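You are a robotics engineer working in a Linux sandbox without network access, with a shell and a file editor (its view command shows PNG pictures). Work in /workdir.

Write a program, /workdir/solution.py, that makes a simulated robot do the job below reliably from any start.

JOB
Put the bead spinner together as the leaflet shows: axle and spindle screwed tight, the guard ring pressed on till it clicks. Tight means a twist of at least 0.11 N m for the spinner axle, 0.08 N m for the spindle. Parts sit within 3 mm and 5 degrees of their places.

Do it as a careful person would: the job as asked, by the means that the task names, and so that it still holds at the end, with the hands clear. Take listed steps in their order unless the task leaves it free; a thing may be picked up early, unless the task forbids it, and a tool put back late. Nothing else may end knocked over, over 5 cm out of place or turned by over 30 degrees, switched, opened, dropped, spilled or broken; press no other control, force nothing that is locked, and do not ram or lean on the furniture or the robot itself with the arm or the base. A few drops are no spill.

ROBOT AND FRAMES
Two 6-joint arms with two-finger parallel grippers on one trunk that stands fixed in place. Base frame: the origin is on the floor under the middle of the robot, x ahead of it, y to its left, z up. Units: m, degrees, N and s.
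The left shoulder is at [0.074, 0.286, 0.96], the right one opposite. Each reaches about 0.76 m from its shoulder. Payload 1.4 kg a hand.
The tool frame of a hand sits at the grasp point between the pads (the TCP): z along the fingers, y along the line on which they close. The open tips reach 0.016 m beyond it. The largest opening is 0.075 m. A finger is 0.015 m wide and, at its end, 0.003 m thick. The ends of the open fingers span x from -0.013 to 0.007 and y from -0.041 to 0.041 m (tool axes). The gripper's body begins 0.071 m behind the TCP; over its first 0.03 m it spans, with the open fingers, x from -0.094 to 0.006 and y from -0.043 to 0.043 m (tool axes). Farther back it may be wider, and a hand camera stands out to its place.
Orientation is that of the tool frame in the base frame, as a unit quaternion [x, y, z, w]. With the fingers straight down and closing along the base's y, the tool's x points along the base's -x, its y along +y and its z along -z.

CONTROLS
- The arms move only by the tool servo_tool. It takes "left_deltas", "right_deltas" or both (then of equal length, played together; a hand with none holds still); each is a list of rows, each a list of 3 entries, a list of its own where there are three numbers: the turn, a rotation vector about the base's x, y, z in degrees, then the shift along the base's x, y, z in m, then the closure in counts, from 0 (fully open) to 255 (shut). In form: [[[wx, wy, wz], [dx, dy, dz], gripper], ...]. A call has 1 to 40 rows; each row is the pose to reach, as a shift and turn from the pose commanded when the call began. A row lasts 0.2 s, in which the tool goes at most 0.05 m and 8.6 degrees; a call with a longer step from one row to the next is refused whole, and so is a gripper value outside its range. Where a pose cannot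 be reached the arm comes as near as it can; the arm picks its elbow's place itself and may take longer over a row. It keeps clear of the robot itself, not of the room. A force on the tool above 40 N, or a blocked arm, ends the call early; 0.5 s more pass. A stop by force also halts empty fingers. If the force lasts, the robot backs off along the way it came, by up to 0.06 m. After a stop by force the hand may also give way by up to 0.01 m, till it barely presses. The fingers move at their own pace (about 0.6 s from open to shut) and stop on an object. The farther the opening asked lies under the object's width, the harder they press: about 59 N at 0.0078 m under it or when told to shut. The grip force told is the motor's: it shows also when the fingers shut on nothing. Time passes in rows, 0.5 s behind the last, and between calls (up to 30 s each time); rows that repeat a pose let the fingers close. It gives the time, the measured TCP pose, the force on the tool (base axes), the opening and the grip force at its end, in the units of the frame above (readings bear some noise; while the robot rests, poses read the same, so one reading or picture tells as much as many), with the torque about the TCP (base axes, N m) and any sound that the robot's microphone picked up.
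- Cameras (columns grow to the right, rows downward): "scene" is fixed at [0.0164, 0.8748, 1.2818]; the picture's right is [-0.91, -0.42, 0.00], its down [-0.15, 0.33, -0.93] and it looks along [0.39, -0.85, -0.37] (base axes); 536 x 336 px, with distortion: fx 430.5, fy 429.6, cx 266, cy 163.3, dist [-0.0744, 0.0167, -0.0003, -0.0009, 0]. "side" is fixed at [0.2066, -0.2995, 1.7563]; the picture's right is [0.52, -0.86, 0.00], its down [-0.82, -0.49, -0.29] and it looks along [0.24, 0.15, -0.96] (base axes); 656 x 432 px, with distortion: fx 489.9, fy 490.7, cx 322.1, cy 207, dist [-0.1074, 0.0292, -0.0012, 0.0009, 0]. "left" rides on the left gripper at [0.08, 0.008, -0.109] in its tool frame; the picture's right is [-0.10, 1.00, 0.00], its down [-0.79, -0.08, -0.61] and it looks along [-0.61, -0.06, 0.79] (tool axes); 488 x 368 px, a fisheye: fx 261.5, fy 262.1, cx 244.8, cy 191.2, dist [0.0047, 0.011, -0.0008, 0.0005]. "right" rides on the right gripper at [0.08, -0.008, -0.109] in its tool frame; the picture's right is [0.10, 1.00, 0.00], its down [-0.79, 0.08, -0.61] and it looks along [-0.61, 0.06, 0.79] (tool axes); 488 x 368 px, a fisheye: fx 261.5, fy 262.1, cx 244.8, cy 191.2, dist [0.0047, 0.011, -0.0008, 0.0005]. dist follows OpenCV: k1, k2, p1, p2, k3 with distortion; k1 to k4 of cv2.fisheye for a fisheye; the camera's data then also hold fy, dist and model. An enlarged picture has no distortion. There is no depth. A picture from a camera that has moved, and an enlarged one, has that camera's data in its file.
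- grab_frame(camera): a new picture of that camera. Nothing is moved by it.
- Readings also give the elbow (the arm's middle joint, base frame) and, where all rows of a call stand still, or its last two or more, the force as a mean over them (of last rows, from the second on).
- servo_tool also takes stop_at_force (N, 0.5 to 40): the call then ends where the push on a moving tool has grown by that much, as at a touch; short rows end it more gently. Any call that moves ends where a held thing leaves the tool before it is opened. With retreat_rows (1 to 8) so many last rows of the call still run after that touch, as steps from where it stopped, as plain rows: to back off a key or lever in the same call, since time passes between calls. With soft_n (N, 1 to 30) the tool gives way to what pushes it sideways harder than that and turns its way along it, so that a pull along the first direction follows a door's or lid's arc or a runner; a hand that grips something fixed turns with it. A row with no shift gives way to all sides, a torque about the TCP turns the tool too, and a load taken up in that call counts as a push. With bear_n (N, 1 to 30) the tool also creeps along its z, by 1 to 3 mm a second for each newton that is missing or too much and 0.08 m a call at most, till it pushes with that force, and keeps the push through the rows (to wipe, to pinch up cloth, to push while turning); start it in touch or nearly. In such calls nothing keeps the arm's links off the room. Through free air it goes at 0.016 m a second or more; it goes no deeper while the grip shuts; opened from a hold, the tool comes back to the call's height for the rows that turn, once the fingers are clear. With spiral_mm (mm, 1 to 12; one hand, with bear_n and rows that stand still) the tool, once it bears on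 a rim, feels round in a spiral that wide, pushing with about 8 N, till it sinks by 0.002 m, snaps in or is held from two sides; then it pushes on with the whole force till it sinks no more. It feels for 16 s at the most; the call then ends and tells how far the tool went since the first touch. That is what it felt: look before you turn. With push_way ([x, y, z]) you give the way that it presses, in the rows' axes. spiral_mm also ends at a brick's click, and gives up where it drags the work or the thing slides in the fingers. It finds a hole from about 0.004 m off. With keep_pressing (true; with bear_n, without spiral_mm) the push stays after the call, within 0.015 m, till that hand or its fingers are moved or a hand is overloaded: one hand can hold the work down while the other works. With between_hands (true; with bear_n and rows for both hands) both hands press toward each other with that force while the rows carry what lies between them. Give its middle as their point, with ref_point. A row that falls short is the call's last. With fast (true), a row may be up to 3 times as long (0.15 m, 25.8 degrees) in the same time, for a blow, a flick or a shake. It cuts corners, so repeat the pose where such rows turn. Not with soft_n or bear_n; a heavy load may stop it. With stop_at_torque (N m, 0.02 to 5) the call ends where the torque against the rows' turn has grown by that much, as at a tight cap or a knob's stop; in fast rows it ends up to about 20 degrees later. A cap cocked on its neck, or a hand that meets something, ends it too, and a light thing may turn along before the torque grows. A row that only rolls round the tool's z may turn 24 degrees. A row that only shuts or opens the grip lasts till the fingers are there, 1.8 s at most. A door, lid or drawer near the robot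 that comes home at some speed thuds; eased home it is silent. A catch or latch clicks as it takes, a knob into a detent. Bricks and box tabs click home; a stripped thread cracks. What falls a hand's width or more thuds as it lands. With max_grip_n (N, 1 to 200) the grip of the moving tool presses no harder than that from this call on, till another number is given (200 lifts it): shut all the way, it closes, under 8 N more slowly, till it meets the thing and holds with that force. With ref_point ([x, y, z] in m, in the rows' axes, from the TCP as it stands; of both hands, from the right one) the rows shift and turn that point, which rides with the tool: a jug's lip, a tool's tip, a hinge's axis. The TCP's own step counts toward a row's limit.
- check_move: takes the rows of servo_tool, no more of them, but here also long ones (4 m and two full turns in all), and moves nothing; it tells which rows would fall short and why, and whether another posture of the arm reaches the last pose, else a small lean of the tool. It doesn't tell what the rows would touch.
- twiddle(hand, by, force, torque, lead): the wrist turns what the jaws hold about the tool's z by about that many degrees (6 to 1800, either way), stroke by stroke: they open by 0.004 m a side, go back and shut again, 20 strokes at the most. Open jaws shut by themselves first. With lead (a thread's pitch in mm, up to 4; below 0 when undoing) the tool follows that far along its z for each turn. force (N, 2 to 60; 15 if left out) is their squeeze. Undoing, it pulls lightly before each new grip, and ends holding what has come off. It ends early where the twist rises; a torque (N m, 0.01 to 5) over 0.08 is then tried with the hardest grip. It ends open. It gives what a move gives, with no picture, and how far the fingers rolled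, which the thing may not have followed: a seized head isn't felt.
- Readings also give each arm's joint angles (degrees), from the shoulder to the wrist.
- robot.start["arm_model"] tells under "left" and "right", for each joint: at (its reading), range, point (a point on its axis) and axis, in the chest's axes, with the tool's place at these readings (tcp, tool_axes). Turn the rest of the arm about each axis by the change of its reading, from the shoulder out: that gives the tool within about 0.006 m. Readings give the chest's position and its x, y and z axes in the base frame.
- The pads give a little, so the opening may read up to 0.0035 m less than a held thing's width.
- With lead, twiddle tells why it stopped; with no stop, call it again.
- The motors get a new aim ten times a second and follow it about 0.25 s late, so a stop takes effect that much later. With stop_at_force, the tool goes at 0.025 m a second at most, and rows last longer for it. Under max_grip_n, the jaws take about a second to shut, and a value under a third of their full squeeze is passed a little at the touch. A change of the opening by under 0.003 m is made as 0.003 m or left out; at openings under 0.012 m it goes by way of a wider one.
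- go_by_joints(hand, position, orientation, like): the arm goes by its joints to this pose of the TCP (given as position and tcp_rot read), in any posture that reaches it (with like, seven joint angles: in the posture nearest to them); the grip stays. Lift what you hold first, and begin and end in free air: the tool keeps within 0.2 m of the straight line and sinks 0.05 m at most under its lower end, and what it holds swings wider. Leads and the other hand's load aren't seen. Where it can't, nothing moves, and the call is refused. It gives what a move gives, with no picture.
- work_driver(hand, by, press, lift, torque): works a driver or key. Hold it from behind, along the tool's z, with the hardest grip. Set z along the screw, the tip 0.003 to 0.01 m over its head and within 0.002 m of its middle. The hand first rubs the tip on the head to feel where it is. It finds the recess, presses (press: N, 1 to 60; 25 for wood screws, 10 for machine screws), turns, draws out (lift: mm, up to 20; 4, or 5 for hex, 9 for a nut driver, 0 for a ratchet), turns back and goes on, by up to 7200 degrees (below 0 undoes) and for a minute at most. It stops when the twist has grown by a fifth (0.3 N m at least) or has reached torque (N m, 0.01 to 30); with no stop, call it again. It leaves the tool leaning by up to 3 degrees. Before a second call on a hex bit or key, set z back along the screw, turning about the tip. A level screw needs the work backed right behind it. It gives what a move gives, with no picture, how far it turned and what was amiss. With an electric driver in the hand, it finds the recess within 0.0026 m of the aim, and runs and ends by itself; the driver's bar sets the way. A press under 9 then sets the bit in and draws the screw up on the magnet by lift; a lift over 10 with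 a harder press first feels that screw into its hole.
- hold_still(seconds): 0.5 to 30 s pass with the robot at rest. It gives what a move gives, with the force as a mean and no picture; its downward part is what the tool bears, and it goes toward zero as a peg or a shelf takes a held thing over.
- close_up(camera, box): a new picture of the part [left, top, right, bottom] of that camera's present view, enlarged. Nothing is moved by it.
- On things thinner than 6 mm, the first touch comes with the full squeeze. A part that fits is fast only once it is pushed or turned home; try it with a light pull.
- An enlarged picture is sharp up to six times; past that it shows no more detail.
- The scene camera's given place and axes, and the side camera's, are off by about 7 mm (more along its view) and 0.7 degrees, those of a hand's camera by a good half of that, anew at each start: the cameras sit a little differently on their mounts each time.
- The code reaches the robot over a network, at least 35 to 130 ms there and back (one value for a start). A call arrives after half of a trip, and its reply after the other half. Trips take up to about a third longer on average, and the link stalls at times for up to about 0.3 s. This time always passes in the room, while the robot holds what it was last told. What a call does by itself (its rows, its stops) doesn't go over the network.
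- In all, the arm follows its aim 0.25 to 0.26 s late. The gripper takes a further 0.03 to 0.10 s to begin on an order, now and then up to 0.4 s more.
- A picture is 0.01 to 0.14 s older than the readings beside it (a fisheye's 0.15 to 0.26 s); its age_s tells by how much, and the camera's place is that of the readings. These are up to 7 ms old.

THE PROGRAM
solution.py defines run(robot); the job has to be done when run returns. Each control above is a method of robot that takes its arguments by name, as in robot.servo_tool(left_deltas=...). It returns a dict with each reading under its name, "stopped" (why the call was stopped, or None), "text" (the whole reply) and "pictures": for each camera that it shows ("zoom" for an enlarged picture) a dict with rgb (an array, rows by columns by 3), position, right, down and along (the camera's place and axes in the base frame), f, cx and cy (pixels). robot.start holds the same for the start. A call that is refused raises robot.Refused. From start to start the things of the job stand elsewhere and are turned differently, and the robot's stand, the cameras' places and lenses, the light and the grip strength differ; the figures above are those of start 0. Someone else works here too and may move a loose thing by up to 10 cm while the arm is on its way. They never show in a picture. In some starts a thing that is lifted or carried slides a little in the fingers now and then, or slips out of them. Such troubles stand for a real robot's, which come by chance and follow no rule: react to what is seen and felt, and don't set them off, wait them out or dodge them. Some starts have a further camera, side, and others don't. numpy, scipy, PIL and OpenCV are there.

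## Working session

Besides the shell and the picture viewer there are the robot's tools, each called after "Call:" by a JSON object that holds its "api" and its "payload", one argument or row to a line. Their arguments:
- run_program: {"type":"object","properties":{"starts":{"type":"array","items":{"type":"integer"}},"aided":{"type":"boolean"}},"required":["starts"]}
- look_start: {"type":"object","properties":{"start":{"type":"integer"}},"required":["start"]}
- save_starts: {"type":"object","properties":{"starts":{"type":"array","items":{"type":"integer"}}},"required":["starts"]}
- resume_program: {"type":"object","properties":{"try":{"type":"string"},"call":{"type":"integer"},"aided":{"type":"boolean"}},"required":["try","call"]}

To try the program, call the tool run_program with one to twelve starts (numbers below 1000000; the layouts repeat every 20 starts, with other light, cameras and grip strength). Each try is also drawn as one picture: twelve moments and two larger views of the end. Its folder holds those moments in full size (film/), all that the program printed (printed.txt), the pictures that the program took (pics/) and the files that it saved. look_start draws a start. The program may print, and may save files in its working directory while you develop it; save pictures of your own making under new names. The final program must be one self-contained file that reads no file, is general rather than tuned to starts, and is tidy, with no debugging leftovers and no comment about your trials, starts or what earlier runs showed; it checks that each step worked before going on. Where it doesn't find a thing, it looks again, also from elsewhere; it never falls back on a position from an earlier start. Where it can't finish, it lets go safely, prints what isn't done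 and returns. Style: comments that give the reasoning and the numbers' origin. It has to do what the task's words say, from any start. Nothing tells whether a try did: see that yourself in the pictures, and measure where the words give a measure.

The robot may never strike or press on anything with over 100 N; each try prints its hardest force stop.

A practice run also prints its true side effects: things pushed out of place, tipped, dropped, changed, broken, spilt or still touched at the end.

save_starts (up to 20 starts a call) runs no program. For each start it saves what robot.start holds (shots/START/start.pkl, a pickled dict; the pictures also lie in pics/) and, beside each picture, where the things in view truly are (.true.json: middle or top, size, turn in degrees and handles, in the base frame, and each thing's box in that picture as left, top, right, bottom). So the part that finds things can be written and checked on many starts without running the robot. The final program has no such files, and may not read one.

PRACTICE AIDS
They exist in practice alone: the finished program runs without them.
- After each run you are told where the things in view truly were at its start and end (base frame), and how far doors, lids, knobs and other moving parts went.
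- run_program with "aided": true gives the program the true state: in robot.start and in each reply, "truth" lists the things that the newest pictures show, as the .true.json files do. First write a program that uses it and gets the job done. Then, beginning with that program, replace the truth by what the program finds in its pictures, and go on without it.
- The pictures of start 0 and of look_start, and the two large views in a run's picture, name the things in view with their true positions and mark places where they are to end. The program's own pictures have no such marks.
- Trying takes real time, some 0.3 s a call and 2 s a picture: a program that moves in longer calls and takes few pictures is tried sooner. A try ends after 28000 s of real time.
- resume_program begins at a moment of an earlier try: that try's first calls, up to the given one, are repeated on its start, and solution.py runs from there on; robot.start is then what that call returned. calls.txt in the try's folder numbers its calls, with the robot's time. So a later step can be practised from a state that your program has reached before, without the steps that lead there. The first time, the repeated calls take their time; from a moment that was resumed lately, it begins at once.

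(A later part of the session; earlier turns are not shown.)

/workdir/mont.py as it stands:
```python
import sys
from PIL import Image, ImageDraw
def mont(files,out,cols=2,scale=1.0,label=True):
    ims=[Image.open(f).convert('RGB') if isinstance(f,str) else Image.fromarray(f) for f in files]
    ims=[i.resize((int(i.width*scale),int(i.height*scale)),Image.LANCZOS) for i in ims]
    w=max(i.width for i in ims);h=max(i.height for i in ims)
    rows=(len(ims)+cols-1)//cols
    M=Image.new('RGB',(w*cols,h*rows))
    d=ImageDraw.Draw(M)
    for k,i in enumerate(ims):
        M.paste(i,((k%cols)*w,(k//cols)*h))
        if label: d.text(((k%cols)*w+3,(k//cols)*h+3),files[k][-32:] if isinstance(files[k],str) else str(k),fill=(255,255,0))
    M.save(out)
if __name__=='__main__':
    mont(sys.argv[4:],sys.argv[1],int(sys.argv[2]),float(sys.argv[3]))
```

View /workdir/v/a.png

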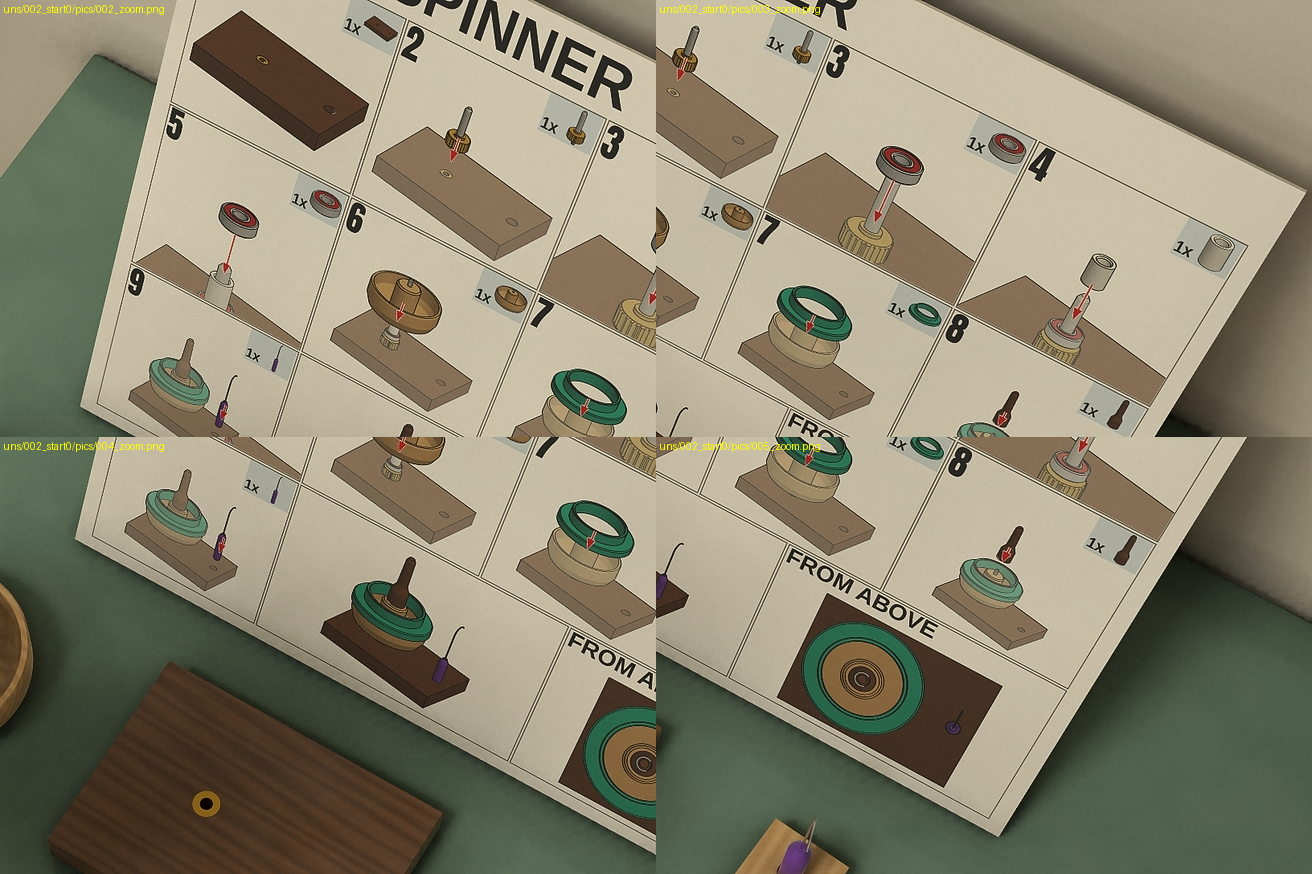

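View /workdir/v/b.png

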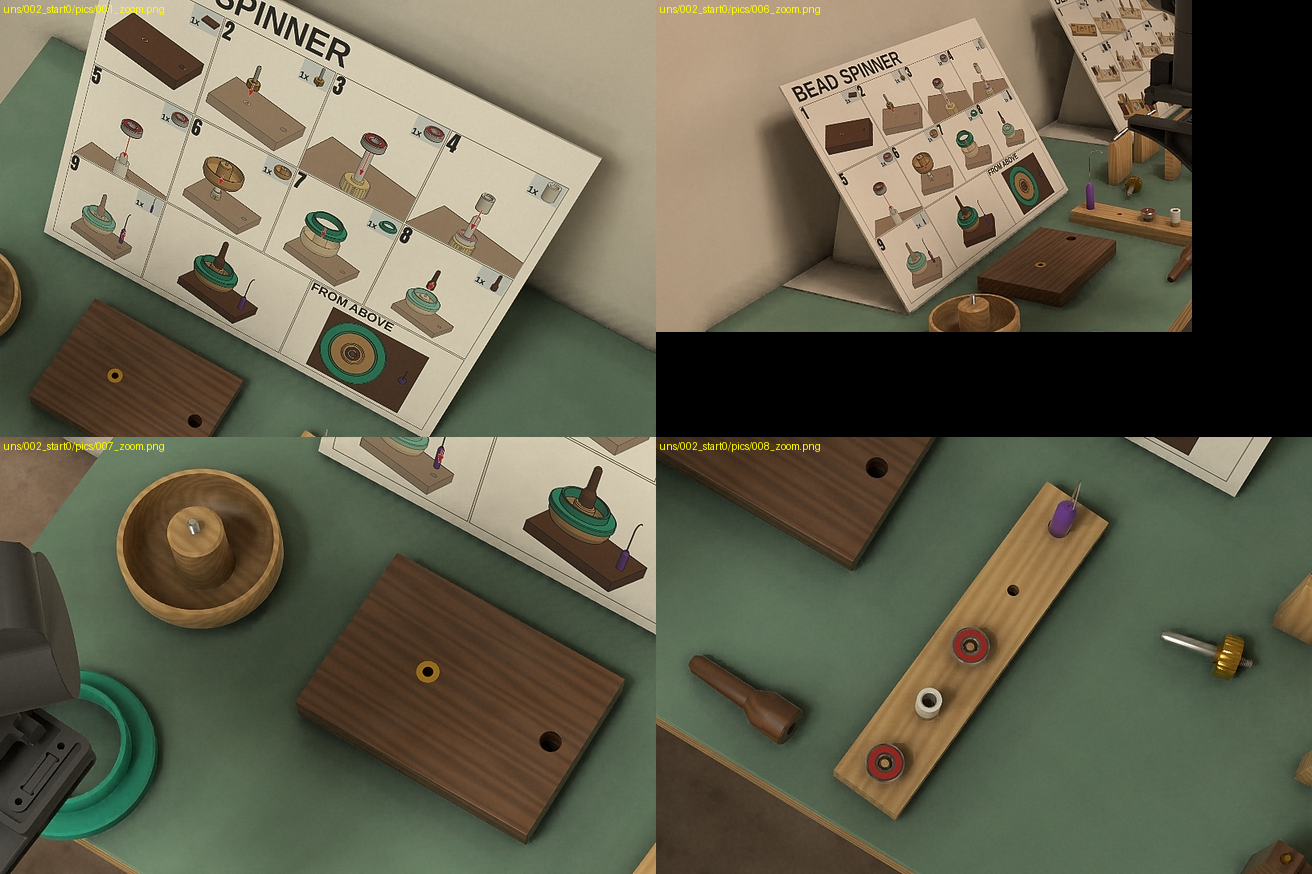

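```bash
cd /workdir; cat > tr.py <<'EOF'
import pickle,json,glob
for s in range(20):
    st=pickle.load(open(f'shots/{s}/start.pkl','rb'))
    th={}
    print('---',s,list(st['pictures'].keys()), st['left_position'],st['right_position'], st['chest position'], st['chest axes'][0])
    seen=[]
    for f in glob.glob(f'shots/{s}/pics/*.true.json'):
        for t in json.load(open(f))['things']:
            k=(t['name'],tuple(t['centre']))
            if k not in th: th[k]=t
    for k,t in sorted(th.items()):
        if any(n in k[0] for n in ['spin','bear','spacer','needle','guard']):
            print('   ',t['name'],t['centre'],t['size'],t['yaw'],t['tilt'],t['foot_top_z'])
    print('    others:',sorted(set(k[0] for k in th if not any(n in k[0] for n in ['spin','bear','spacer','needle','guard']))))
EOF
python3 tr.py
```

```text
--- 0 ['scene', 'right', 'left', 'side'] [0.2685, 0.0544, 0.96] [0.2571, -0.5881, 0.9612] [0.0, -0.0, 0.9601] [1.0, 0.0, 0.0]
    ball bearing [0.398, -0.24, 0.768] [0.022, 0.022, 0.007] 85.0 0 [0.765, 0.772]
    ball bearing [0.482, -0.247, 0.768] [0.022, 0.022, 0.007] 85.0 0 [0.765, 0.772]
    beading needle [0.569, -0.257, 0.796] [0.012, 0.026, 0.103] 105.0 0 [0.744, 0.847]
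    guard ring [0.397, 0.102, 0.752] [0.107, 0.107, 0.024] 81.0 0 [0.74, 0.764]
    spacer sleeve [0.44, -0.244, 0.773] [0.014, 0.014, 0.016] 85.0 0 [0.765, 0.781]
    spindle [0.393, -0.148, 0.75] [0.024, 0.024, 0.072] 144.0 97 [0.731, 0.768]
    spinner axle [0.556, -0.364, 0.753] [0.026, 0.026, 0.054] 120.0 90 [0.74, 0.766]
    spinner bowl [0.546, 0.103, 0.77] [0.1, 0.1, 0.059] 86.0 0 [0.74, 0.799]
    spinner foot [0.55, -0.082, 0.75] [0.162, 0.116, 0.021] -90.0 0 [0.74, 0.761]
    others: ['brake cheek', 'coil bridge', 'plain cheek', 'seed bead dish', 'warp spool']
--- 1 ['scene', 'right', 'left', 'side'] [0.3053, 0.136, 0.985] [0.2507, -0.4769, 0.9592] [0.0001, -0.0003, 0.96] [1.0, 0.0004, 0.0]
    ball bearing [0.378, -0.21, 0.768] [0.022, 0.022, 0.007] 81.0 0 [0.765, 0.772]
    ball bearing [0.461, -0.223, 0.768] [0.022, 0.022, 0.007] 81.0 0 [0.765, 0.772]
    beading needle [0.547, -0.238, 0.796] [0.012, 0.026, 0.103] 101.0 0 [0.744, 0.847]
    guard ring [0.392, 0.118, 0.752] [0.107, 0.107, 0.024] 91.0 0 [0.74, 0.764]
    spacer sleeve [0.419, -0.216, 0.773] [0.014, 0.014, 0.016] 81.0 0 [0.765, 0.781]
    spindle [0.367, -0.086, 0.75] [0.024, 0.024, 0.072] -90.0 97 [0.731, 0.768]
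    spinner axle [0.395, 0.003, 0.753] [0.026, 0.026, 0.054] 45.0 90 [0.74, 0.766]
    spinner bowl [0.519, 0.178, 0.77] [0.1, 0.1, 0.059] 93.0 0 [0.74, 0.799]
    spinner foot [0.51, -0.037, 0.75] [0.162, 0.116, 0.021] -86.0 0 [0.74, 0.761]
    others: ['brake cheek', 'coil bridge', 'plain cheek', 'seed bead dish']
--- 2 ['scene', 'right', 'left', 'side'] [0.2668, 0.0548, 0.9612] [0.3252, -0.2239, 0.9608] [0.0001, -0.0002, 0.9599] [1.0, 0.0, 0.0]
    ball bearing [0.274, -0.211, 0.768] [0.022, 0.022, 0.007] 94.0 0 [0.765, 0.772]
    ball bearing [0.358, -0.206, 0.768] [0.022, 0.022, 0.007] 94.0 0 [0.765, 0.772]
    beading needle [0.445, -0.203, 0.796] [0.012, 0.026, 0.103] 114.0 0 [0.744, 0.847]
    guard ring [0.287, 0.155, 0.752] [0.107, 0.107, 0.024] 90.0 0 [0.74, 0.764]
    spacer sleeve [0.316, -0.209, 0.773] [0.014, 0.014, 0.016] 94.0 0 [0.765, 0.781]
    spindle [0.237, -0.042, 0.75] [0.024, 0.024, 0.072] 90.0 97 [0.731, 0.768]
    spinner axle [0.324, -0.274, 0.753] [0.026, 0.026, 0.054] 11.0 90 [0.74, 0.766]
    spinner bowl [0.431, 0.178, 0.77] [0.1, 0.1, 0.059] 86.0 0 [0.74, 0.799]
    spinner foot [0.369, -0.037, 0.75] [0.162, 0.116, 0.021] -72.0 0 [0.74, 0.761]
    others: ['brake cheek', 'coil bridge', 'peg block', 'plain cheek']
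--- 3 ['scene', 'right', 'left', 'side'] [0.2736, 0.0056, 0.9617] [0.2812, -0.3609, 0.9609] [-0.0001, -0.0, 0.9601] [1.0, 0.0, 0.0]
    ball bearing [0.328, -0.28, 0.768] [0.022, 0.022, 0.007] 90.0 0 [0.765, 0.772]
    ball bearing [0.412, -0.28, 0.768] [0.022, 0.022, 0.007] 90.0 0 [0.765, 0.772]
    beading needle [0.499, -0.282, 0.796] [0.012, 0.026, 0.103] 110.0 0 [0.744, 0.847]
    guard ring [0.339, 0.061, 0.752] [0.107, 0.107, 0.024] 100.0 0 [0.74, 0.764]
    spacer sleeve [0.37, -0.28, 0.773] [0.014, 0.014, 0.016] 90.0 0 [0.765, 0.781]
    spindle [0.367, -0.385, 0.75] [0.024, 0.024, 0.072] -109.0 97 [0.731, 0.768]
    spinner axle [0.291, -0.169, 0.753] [0.026, 0.026, 0.054] -137.0 90 [0.74, 0.766]
    spinner bowl [0.483, 0.038, 0.77] [0.1, 0.1, 0.059] 89.0 0 [0.74, 0.799]
    spinner foot [0.446, -0.145, 0.75] [0.162, 0.116, 0.021] -85.0 0 [0.74, 0.761]
    others: ['brake cheek', 'coil bridge', 'peg block', 'plain cheek']
--- 4 ['scene', 'right', 'left', 'side'] [0.2712, 0.0258, 0.9617] [0.3034, -0.2524, 1.0258] [-0.0, -0.0001, 0.9599] [1.0, 0.0, 0.0]
    ball bearing [0.428, -0.23, 0.768] [0.022, 0.022, 0.007] 90.0 0 [0.765, 0.772]
    ball bearing [0.512, -0.23, 0.768] [0.022, 0.022, 0.007] 90.0 0 [0.765, 0.772]
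    beading needle [0.599, -0.232, 0.796] [0.012, 0.026, 0.103] 110.0 0 [0.744, 0.847]
    guard ring [0.441, 0.07, 0.752] [0.107, 0.107, 0.024] 86.0 0 [0.74, 0.764]
    spacer sleeve [0.47, -0.23, 0.773] [0.014, 0.014, 0.016] 90.0 0 [0.765, 0.781]
    spindle [0.388, -0.294, 0.75] [0.024, 0.024, 0.072] 162.0 97 [0.734, 0.766]
    spinner axle [0.484, -0.325, 0.753] [0.026, 0.026, 0.054] -15.0 90 [0.74, 0.766]
    spinner bowl [0.567, 0.113, 0.77] [0.1, 0.1, 0.059] 92.0 0 [0.74, 0.799]
    spinner foot [0.536, -0.102, 0.75] [0.162, 0.116, 0.021] -92.0 0 [0.74, 0.761]
    others: ['brake cheek', 'coil bridge', 'peg block', 'plain cheek']
--- 5 ['scene', 'right', 'left', 'side'] [0.2681, 0.0592, 0.9607] [0.3266, -0.2217, 0.9606] [0.0001, -0.0001, 0.96] [1.0, 0.0, 0.0]
    ball bearing [0.372, -0.279, 0.768] [0.022, 0.022, 0.007] 95.0 0 [0.765, 0.772]
    ball bearing [0.456, -0.271, 0.768] [0.022, 0.022, 0.007] 95.0 0 [0.765, 0.772]
    beading needle [0.543, -0.266, 0.796] [0.012, 0.026, 0.103] 115.0 0 [0.744, 0.847]
    guard ring [0.365, -0.006, 0.752] [0.107, 0.107, 0.024] 52.0 0 [0.74, 0.764]
    spacer sleeve [0.414, -0.275, 0.773] [0.014, 0.014, 0.016] 95.0 0 [0.765, 0.781]
    spindle [0.336, -0.152, 0.75] [0.024, 0.024, 0.072] 118.0 97 [0.731, 0.768]
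    spinner axle [0.422, -0.192, 0.753] [0.026, 0.026, 0.054] 69.0 90 [0.74, 0.766]
    spinner bowl [0.514, 0.104, 0.77] [0.1, 0.1, 0.059] 89.0 0 [0.74, 0.799]
    spinner foot [0.514, -0.072, 0.75] [0.162, 0.116, 0.021] -90.0 0 [0.74, 0.761]
    others: ['brake cheek', 'coil bridge', 'leaflet', 'peg block', 'plain cheek']
--- 6 ['scene', 'right', 'left', 'side'] [0.2712, -0.0216, 0.96] [0.2517, -0.303, 0.9604] [0.0001, 0.0001, 0.9602] [1.0, 0.0004, 0.0]
    ball bearing [0.279, -0.271, 0.768] [0.022, 0.022, 0.007] 89.0 0 [0.765, 0.772]
    ball bearing [0.363, -0.273, 0.768] [0.022, 0.022, 0.007] 89.0 0 [0.765, 0.772]
    beading needle [0.45, -0.276, 0.796] [0.012, 0.026, 0.103] 109.0 0 [0.744, 0.847]
    guard ring [0.268, -0.085, 0.752] [0.107, 0.107, 0.024] 91.0 0 [0.74, 0.764]
    spacer sleeve [0.321, -0.272, 0.773] [0.014, 0.014, 0.016] 89.0 0 [0.765, 0.781]
    spindle [0.418, -0.387, 0.75] [0.024, 0.024, 0.072] -169.0 97 [0.734, 0.766]
    spinner axle [0.283, -0.22, 0.75] [0.026, 0.026, 0.054] 40.0 105 [0.726, 0.775]
    spinner bowl [0.357, 0.07, 0.77] [0.1, 0.1, 0.059] 99.0 0 [0.74, 0.799]
    spinner foot [0.404, -0.105, 0.75] [0.162, 0.116, 0.021] -87.0 0 [0.74, 0.761]
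    others: ['brake cheek', 'coil bridge', 'leaflet', 'peg block', 'plain cheek']
--- 7 ['scene', 'right', 'left', 'side'] [0.2991, 0.1489, 0.9986] [0.2779, -0.4382, 1.0143] [-0.0, 0.0001, 0.9601] [1.0, 0.0, 0.0]
    ball bearing [0.354, -0.054, 0.768] [0.022, 0.022, 0.007] 84.0 0 [0.765, 0.772]
    ball bearing [0.437, -0.064, 0.768] [0.022, 0.022, 0.007] 84.0 0 [0.765, 0.772]
    beading needle [0.524, -0.076, 0.796] [0.012, 0.026, 0.103] 104.0 0 [0.744, 0.847]
    guard ring [0.372, 0.268, 0.752] [0.107, 0.107, 0.024] -113.0 0 [0.74, 0.764]
    spacer sleeve [0.395, -0.059, 0.773] [0.014, 0.014, 0.016] 84.0 0 [0.765, 0.781]
    spindle [0.365, 0.063, 0.75] [0.024, 0.024, 0.072] 177.0 97 [0.731, 0.768]
    spinner axle [0.373, -0.147, 0.753] [0.026, 0.026, 0.054] 137.0 90 [0.74, 0.766]
    spinner bowl [0.518, 0.249, 0.77] [0.1, 0.1, 0.059] 91.0 0 [0.74, 0.799]
    spinner foot [0.512, 0.093, 0.75] [0.162, 0.116, 0.021] 95.0 0 [0.74, 0.761]
    others: ['brake cheek', 'coil bridge', 'peg block', 'plain cheek', 'seed bead dish']
--- 8 ['scene', 'right', 'left', 'side'] [0.315, 0.1151, 0.9612] [0.2594, -0.4648, 0.9589] [-0.0001, -0.0, 0.9602] [1.0, 0.0004, 0.0]
    ball bearing [0.427, -0.121, 0.768] [0.022, 0.022, 0.007] 91.0 0 [0.765, 0.772]
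    ball bearing [0.511, -0.12, 0.768] [0.022, 0.022, 0.007] 91.0 0 [0.765, 0.772]
    beading needle [0.599, -0.121, 0.796] [0.012, 0.026, 0.103] 111.0 0 [0.744, 0.847]
    guard ring [0.45, 0.169, 0.752] [0.107, 0.107, 0.024] 89.0 0 [0.74, 0.764]
    spacer sleeve [0.469, -0.12, 0.773] [0.014, 0.014, 0.016] 91.0 0 [0.765, 0.781]
    spindle [0.428, 0.061, 0.75] [0.024, 0.024, 0.072] 167.0 97 [0.731, 0.768]
    spinner axle [0.516, -0.21, 0.753] [0.026, 0.026, 0.054] -39.0 90 [0.74, 0.766]
    spinner bowl [0.577, 0.226, 0.77] [0.1, 0.1, 0.059] 88.0 0 [0.74, 0.799]
    spinner foot [0.562, 0.007, 0.75] [0.162, 0.116, 0.021] -93.0 0 [0.74, 0.761]
    others: ['brake cheek', 'coil bridge', 'peg block', 'plain cheek', 'seed bead dish']
--- 9 ['scene', 'right', 'left', 'side'] [0.3518, 0.1785, 0.9601] [0.3132, -0.1142, 0.9605] [-0.0, -0.0002, 0.9602] [1.0, 0.0, 0.0]
    ball bearing [0.378, -0.08, 0.768] [0.022, 0.022, 0.007] 90.0 0 [0.765, 0.772]
    ball bearing [0.462, -0.08, 0.768] [0.022, 0.022, 0.007] 90.0 0 [0.765, 0.772]
    beading needle [0.549, -0.082, 0.796] [0.012, 0.026, 0.103] 110.0 0 [0.744, 0.847]
    guard ring [0.365, 0.217, 0.752] [0.107, 0.107, 0.024] -173.0 0 [0.74, 0.764]
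    spacer sleeve [0.42, -0.08, 0.773] [0.014, 0.014, 0.016] 90.0 0 [0.765, 0.781]
    spindle [0.381, -0.004, 0.75] [0.024, 0.024, 0.072] -123.0 97 [0.731, 0.768]
    spinner axle [0.404, -0.172, 0.753] [0.026, 0.026, 0.054] -36.0 90 [0.74, 0.766]
    spinner bowl [0.508, 0.263, 0.77] [0.1, 0.1, 0.059] 80.0 0 [0.74, 0.799]
    spinner foot [0.49, 0.054, 0.75] [0.162, 0.116, 0.021] -90.0 0 [0.74, 0.761]
    others: ['brake cheek', 'coil bridge', 'leaflet', 'peg block', 'plain cheek']
--- 10 ['scene', 'right', 'left', 'side'] [0.2676, 0.0516, 1.0043] [0.3271, -0.2219, 0.9606] [0.0001, -0.0, 0.96] [1.0, 0.0, 0.0]
    ball bearing [0.304, -0.276, 0.768] [0.022, 0.022, 0.007] 91.0 0 [0.765, 0.772]
    ball bearing [0.388, -0.274, 0.768] [0.022, 0.022, 0.007] 91.0 0 [0.765, 0.772]
    beading needle [0.476, -0.275, 0.796] [0.012, 0.026, 0.103] 111.0 0 [0.744, 0.847]
    guard ring [0.331, 0.064, 0.752] [0.107, 0.107, 0.024] -84.0 0 [0.74, 0.764]
    spacer sleeve [0.346, -0.275, 0.773] [0.014, 0.014, 0.016] 91.0 0 [0.765, 0.781]
    spindle [0.296, -0.159, 0.75] [0.024, 0.024, 0.072] -178.0 97 [0.731, 0.768]
    spinner axle [0.335, -0.083, 0.753] [0.026, 0.026, 0.054] -11.0 90 [0.74, 0.766]
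    spinner bowl [0.459, 0.086, 0.77] [0.1, 0.1, 0.059] 88.0 0 [0.74, 0.799]
    spinner foot [0.464, -0.097, 0.75] [0.162, 0.116, 0.021] -87.0 0 [0.74, 0.761]
    others: ['brake cheek', 'coil bridge', 'leaflet', 'peg block', 'plain cheek']
--- 11 ['scene', 'right', 'left', 'side'] [0.2682, 0.0555, 0.9612] [0.3381, -0.2023, 0.9602] [-0.0, -0.0001, 0.9599] [1.0, 0.0, 0.0]
    ball bearing [0.249, -0.213, 0.768] [0.022, 0.022, 0.007] 93.0 0 [0.765, 0.772]
    ball bearing [0.333, -0.209, 0.768] [0.022, 0.022, 0.007] 93.0 0 [0.765, 0.772]
    beading needle [0.42, -0.207, 0.796] [0.012, 0.026, 0.103] 113.0 0 [0.744, 0.847]
    guard ring [0.291, 0.118, 0.752] [0.107, 0.107, 0.024] 84.0 0 [0.74, 0.764]
    spacer sleeve [0.291, -0.211, 0.773] [0.014, 0.014, 0.016] 93.0 0 [0.765, 0.781]
    spindle [0.292, -0.095, 0.75] [0.024, 0.024, 0.072] 106.0 97 [0.731, 0.768]
    spinner axle [0.277, -0.007, 0.753] [0.026, 0.026, 0.054] -166.0 90 [0.74, 0.766]
    spinner bowl [0.419, 0.128, 0.77] [0.1, 0.1, 0.059] -89.0 0 [0.74, 0.799]
    spinner foot [0.417, -0.059, 0.75] [0.162, 0.116, 0.021] -83.0 0 [0.74, 0.761]
    others: ['brake cheek', 'coil bridge', 'leaflet', 'peg block', 'plain cheek']
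--- 12 ['scene', 'right', 'left', 'side'] [0.3192, 0.0984, 0.9609] [0.308, -0.131, 1.0084] [0.0, -0.0001, 0.9599] [1.0, 0.0004, 0.0]
    ball bearing [0.43, -0.124, 0.768] [0.022, 0.022, 0.007] 90.0 0 [0.765, 0.772]
    ball bearing [0.514, -0.125, 0.768] [0.022, 0.022, 0.007] 90.0 0 [0.765, 0.772]
    beading needle [0.601, -0.128, 0.796] [0.012, 0.026, 0.103] 110.0 0 [0.744, 0.847]
    guard ring [0.423, 0.091, 0.752] [0.107, 0.107, 0.024] -77.0 0 [0.74, 0.764]
    spacer sleeve [0.472, -0.125, 0.773] [0.014, 0.014, 0.016] 90.0 0 [0.765, 0.781]
    spindle [0.413, -0.042, 0.75] [0.024, 0.024, 0.072] -162.0 97 [0.731, 0.768]
    spinner axle [0.48, -0.21, 0.753] [0.026, 0.026, 0.054] 72.0 90 [0.74, 0.766]
    spinner bowl [0.461, 0.235, 0.77] [0.1, 0.1, 0.059] -180.0 0 [0.74, 0.799]
    spinner foot [0.568, 0.029, 0.75] [0.162, 0.116, 0.021] -93.0 0 [0.74, 0.761]
    others: ['brake cheek', 'coil bridge', 'peg block', 'plain cheek']
--- 13 ['scene', 'right', 'left', 'side'] [0.2629, 0.0695, 0.9935] [0.3274, -0.2205, 0.9608] [0.0001, -0.0001, 0.96] [1.0, 0.0, 0.0]
    ball bearing [0.356, -0.197, 0.768] [0.022, 0.022, 0.007] 84.0 0 [0.765, 0.772]
    ball bearing [0.439, -0.205, 0.768] [0.022, 0.022, 0.007] 84.0 0 [0.765, 0.772]
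    beading needle [0.526, -0.217, 0.796] [0.012, 0.026, 0.103] 104.0 0 [0.744, 0.847]
    guard ring [0.387, 0.066, 0.752] [0.107, 0.107, 0.024] 90.0 0 [0.74, 0.764]
    spacer sleeve [0.398, -0.201, 0.773] [0.014, 0.014, 0.016] 84.0 0 [0.765, 0.781]
    spindle [0.381, -0.051, 0.75] [0.024, 0.024, 0.072] -176.0 97 [0.731, 0.768]
    spinner axle [0.481, -0.29, 0.753] [0.026, 0.026, 0.054] -160.0 90 [0.74, 0.766]
    spinner bowl [0.519, 0.103, 0.77] [0.1, 0.1, 0.059] 96.0 0 [0.74, 0.799]
    spinner foot [0.513, -0.073, 0.75] [0.162, 0.116, 0.021] -90.0 0 [0.74, 0.761]
    others: ['brake cheek', 'coil bridge', 'leaflet', 'peg block', 'plain cheek']
--- 14 ['scene', 'right', 'left', 'side'] [0.3173, 0.1008, 0.961] [0.365, -0.2337, 0.9598] [0.0001, 0.0002, 0.9599] [1.0, 0.0, 0.0]
    ball bearing [0.372, -0.272, 0.768] [0.022, 0.022, 0.007] 86.0 0 [0.765, 0.772]
    ball bearing [0.456, -0.277, 0.768] [0.022, 0.022, 0.007] 86.0 0 [0.765, 0.772]
    beading needle [0.543, -0.285, 0.796] [0.012, 0.026, 0.103] 106.0 0 [0.744, 0.847]
    guard ring [0.385, 0.099, 0.752] [0.107, 0.107, 0.024] -104.0 0 [0.74, 0.764]
    spacer sleeve [0.414, -0.274, 0.773] [0.014, 0.014, 0.016] 86.0 0 [0.765, 0.781]
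    spindle [0.393, -0.138, 0.75] [0.024, 0.024, 0.072] -78.0 97 [0.731, 0.768]
    spinner axle [0.364, -0.023, 0.753] [0.026, 0.026, 0.054] 105.0 90 [0.74, 0.766]
    spinner bowl [0.525, 0.126, 0.77] [0.1, 0.1, 0.059] 86.0 0 [0.74, 0.799]
    spinner foot [0.514, -0.091, 0.75] [0.162, 0.116, 0.021] -92.0 0 [0.74, 0.761]
    others: ['brake cheek', 'coil bridge', 'leaflet', 'peg block', 'plain cheek']
--- 15 ['scene', 'right', 'left', 'side'] [0.2578, 0.0914, 1.0056] [0.3356, -0.2085, 0.9604] [0.0002, -0.0, 0.9601] [1.0, 0.0, 0.0]
    ball bearing [0.407, -0.17, 0.768] [0.022, 0.022, 0.007] 85.0 0 [0.765, 0.772]
    ball bearing [0.49, -0.178, 0.768] [0.022, 0.022, 0.007] 85.0 0 [0.765, 0.772]
    beading needle [0.577, -0.188, 0.796] [0.012, 0.026, 0.103] 105.0 0 [0.744, 0.847]
    guard ring [0.418, 0.151, 0.752] [0.107, 0.107, 0.024] 127.0 0 [0.74, 0.764]
    spacer sleeve [0.448, -0.174, 0.773] [0.014, 0.014, 0.016] 85.0 0 [0.765, 0.781]
    spindle [0.411, 0.015, 0.75] [0.024, 0.024, 0.072] 110.0 97 [0.734, 0.766]
    spinner axle [0.411, -0.084, 0.753] [0.026, 0.026, 0.054] 62.0 90 [0.74, 0.766]
    spinner bowl [0.562, 0.131, 0.77] [0.1, 0.1, 0.059] 91.0 0 [0.74, 0.799]
    spinner foot [0.556, -0.039, 0.75] [0.162, 0.116, 0.021] -87.0 0 [0.74, 0.761]
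    others: ['brake cheek', 'coil bridge', 'peg block', 'plain cheek']
--- 16 ['scene', 'right', 'left', 'side'] [0.343, 0.1942, 0.9601] [0.2664, -0.0613, 0.9601] [-0.0001, -0.0002, 0.9599] [1.0, 0.0, 0.0]
    ball bearing [0.286, -0.148, 0.768] [0.022, 0.022, 0.007] 76.0 0 [0.765, 0.772]
    ball bearing [0.367, -0.168, 0.768] [0.022, 0.022, 0.007] 76.0 0 [0.765, 0.772]
    beading needle [0.452, -0.191, 0.796] [0.012, 0.026, 0.103] 96.0 0 [0.744, 0.847]
    guard ring [0.262, 0.081, 0.752] [0.107, 0.107, 0.024] 101.0 0 [0.74, 0.764]
    spacer sleeve [0.327, -0.158, 0.773] [0.014, 0.014, 0.016] 76.0 0 [0.765, 0.781]
    spindle [0.304, 0.217, 0.75] [0.024, 0.024, 0.072] -172.0 97 [0.731, 0.768]
    spinner axle [0.256, -0.023, 0.753] [0.026, 0.026, 0.054] -172.0 90 [0.74, 0.766]
    spinner bowl [0.42, 0.214, 0.77] [0.1, 0.1, 0.059] 91.0 0 [0.74, 0.799]
    spinner foot [0.419, 0.041, 0.75] [0.162, 0.116, 0.021] -90.0 0 [0.74, 0.761]
    others: ['brake cheek', 'coil bridge', 'leaflet', 'peg block', 'plain cheek']
--- 17 ['scene', 'right', 'left', 'side'] [0.251, 0.1095, 1.023] [0.3497, -0.1846, 0.9601] [-0.0002, 0.0001, 0.96] [1.0, 0.0, 0.0]
    ball bearing [0.428, -0.18, 0.768] [0.022, 0.022, 0.007] 90.0 0 [0.765, 0.772]
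    ball bearing [0.512, -0.18, 0.768] [0.022, 0.022, 0.007] 90.0 0 [0.765, 0.772]
    beading needle [0.599, -0.182, 0.796] [0.012, 0.026, 0.103] 110.0 0 [0.744, 0.847]
    guard ring [0.413, 0.055, 0.752] [0.107, 0.107, 0.024] 11.0 0 [0.74, 0.764]
    spacer sleeve [0.47, -0.18, 0.773] [0.014, 0.014, 0.016] 90.0 0 [0.765, 0.781]
    spindle [0.498, 0.22, 0.75] [0.024, 0.024, 0.072] 101.0 97 [0.734, 0.766]
    spinner axle [0.488, -0.278, 0.753] [0.026, 0.026, 0.054] 70.0 90 [0.74, 0.766]
    spinner bowl [0.583, 0.138, 0.77] [0.1, 0.1, 0.059] 93.0 0 [0.74, 0.799]
    spinner foot [0.554, -0.022, 0.75] [0.162, 0.116, 0.021] -91.0 0 [0.74, 0.761]
    others: ['brake cheek', 'coil bridge', 'peg block', 'plain cheek']
--- 18 ['scene', 'right', 'left', 'side'] [0.254, 0.0974, 1.0089] [0.3176, -0.1052, 0.9604] [-0.0, -0.0, 0.9598] [1.0, 0.0, 0.0]
    ball bearing [0.314, -0.121, 0.768] [0.022, 0.022, 0.007] 82.0 0 [0.765, 0.772]
    ball bearing [0.397, -0.133, 0.768] [0.022, 0.022, 0.007] 82.0 0 [0.765, 0.772]
    beading needle [0.483, -0.147, 0.796] [0.012, 0.026, 0.103] 102.0 0 [0.744, 0.847]
    guard ring [0.335, 0.122, 0.752] [0.107, 0.107, 0.024] 178.0 0 [0.74, 0.764]
    spacer sleeve [0.355, -0.127, 0.773] [0.014, 0.014, 0.016] 82.0 0 [0.765, 0.781]
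    spindle [0.353, 0.008, 0.75] [0.024, 0.024, 0.072] 82.0 97 [0.731, 0.768]
    spinner axle [0.393, -0.224, 0.753] [0.026, 0.026, 0.054] -44.0 90 [0.74, 0.766]
    spinner bowl [0.468, 0.225, 0.77] [0.1, 0.1, 0.059] 106.0 0 [0.74, 0.799]
    spinner foot [0.476, 0.051, 0.75] [0.162, 0.116, 0.021] -90.0 0 [0.74, 0.761]
    others: ['brake cheek', 'coil bridge', 'leaflet', 'peg block', 'plain cheek']
--- 19 ['scene', 'right', 'left', 'side'] [0.2685, 0.0485, 0.9616] [0.3076, -0.2492, 1.0187] [0.0001, 0.0002, 0.96] [1.0, 0.0, 0.0]
    ball bearing [0.429, -0.246, 0.768] [0.022, 0.022, 0.007] 87.0 0 [0.765, 0.772]
    ball bearing [0.513, -0.25, 0.768] [0.022, 0.022, 0.007] 87.0 0 [0.765, 0.772]
    beading needle [0.6, -0.256, 0.796] [0.012, 0.026, 0.103] 107.0 0 [0.744, 0.847]
    guard ring [0.422, 0.098, 0.752] [0.107, 0.107, 0.024] -84.0 0 [0.74, 0.764]
    spacer sleeve [0.471, -0.248, 0.773] [0.014, 0.014, 0.016] 87.0 0 [0.765, 0.781]
    spindle [0.429, -0.046, 0.75] [0.024, 0.024, 0.072] 139.0 97 [0.731, 0.768]
    spinner axle [0.389, -0.361, 0.753] [0.026, 0.026, 0.054] -103.0 90 [0.74, 0.766]
    spinner bowl [0.566, 0.077, 0.77] [0.1, 0.1, 0.059] 71.0 0 [0.74, 0.799]
    spinner foot [0.567, -0.106, 0.75] [0.162, 0.116, 0.021] -93.0 0 [0.74, 0.761]
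    others: ['brake cheek', 'coil bridge', 'peg block', 'plain cheek']
```

```bash
cd /workdir; python3 mont.py v/a.png 4 0.9 $(for s in $(seq 0 19); do echo shots/$s/pics/000_scene.png; done);  python3 mont.py v/b.png 4 0.9 $(for s in $(seq 0 19); do echo shots/$s/pics/000_left.png; done); python3 mont.py v/c.png 3 0.9 $(ls shots/*/pics/000_side.png)
```

```text
(no output)
```

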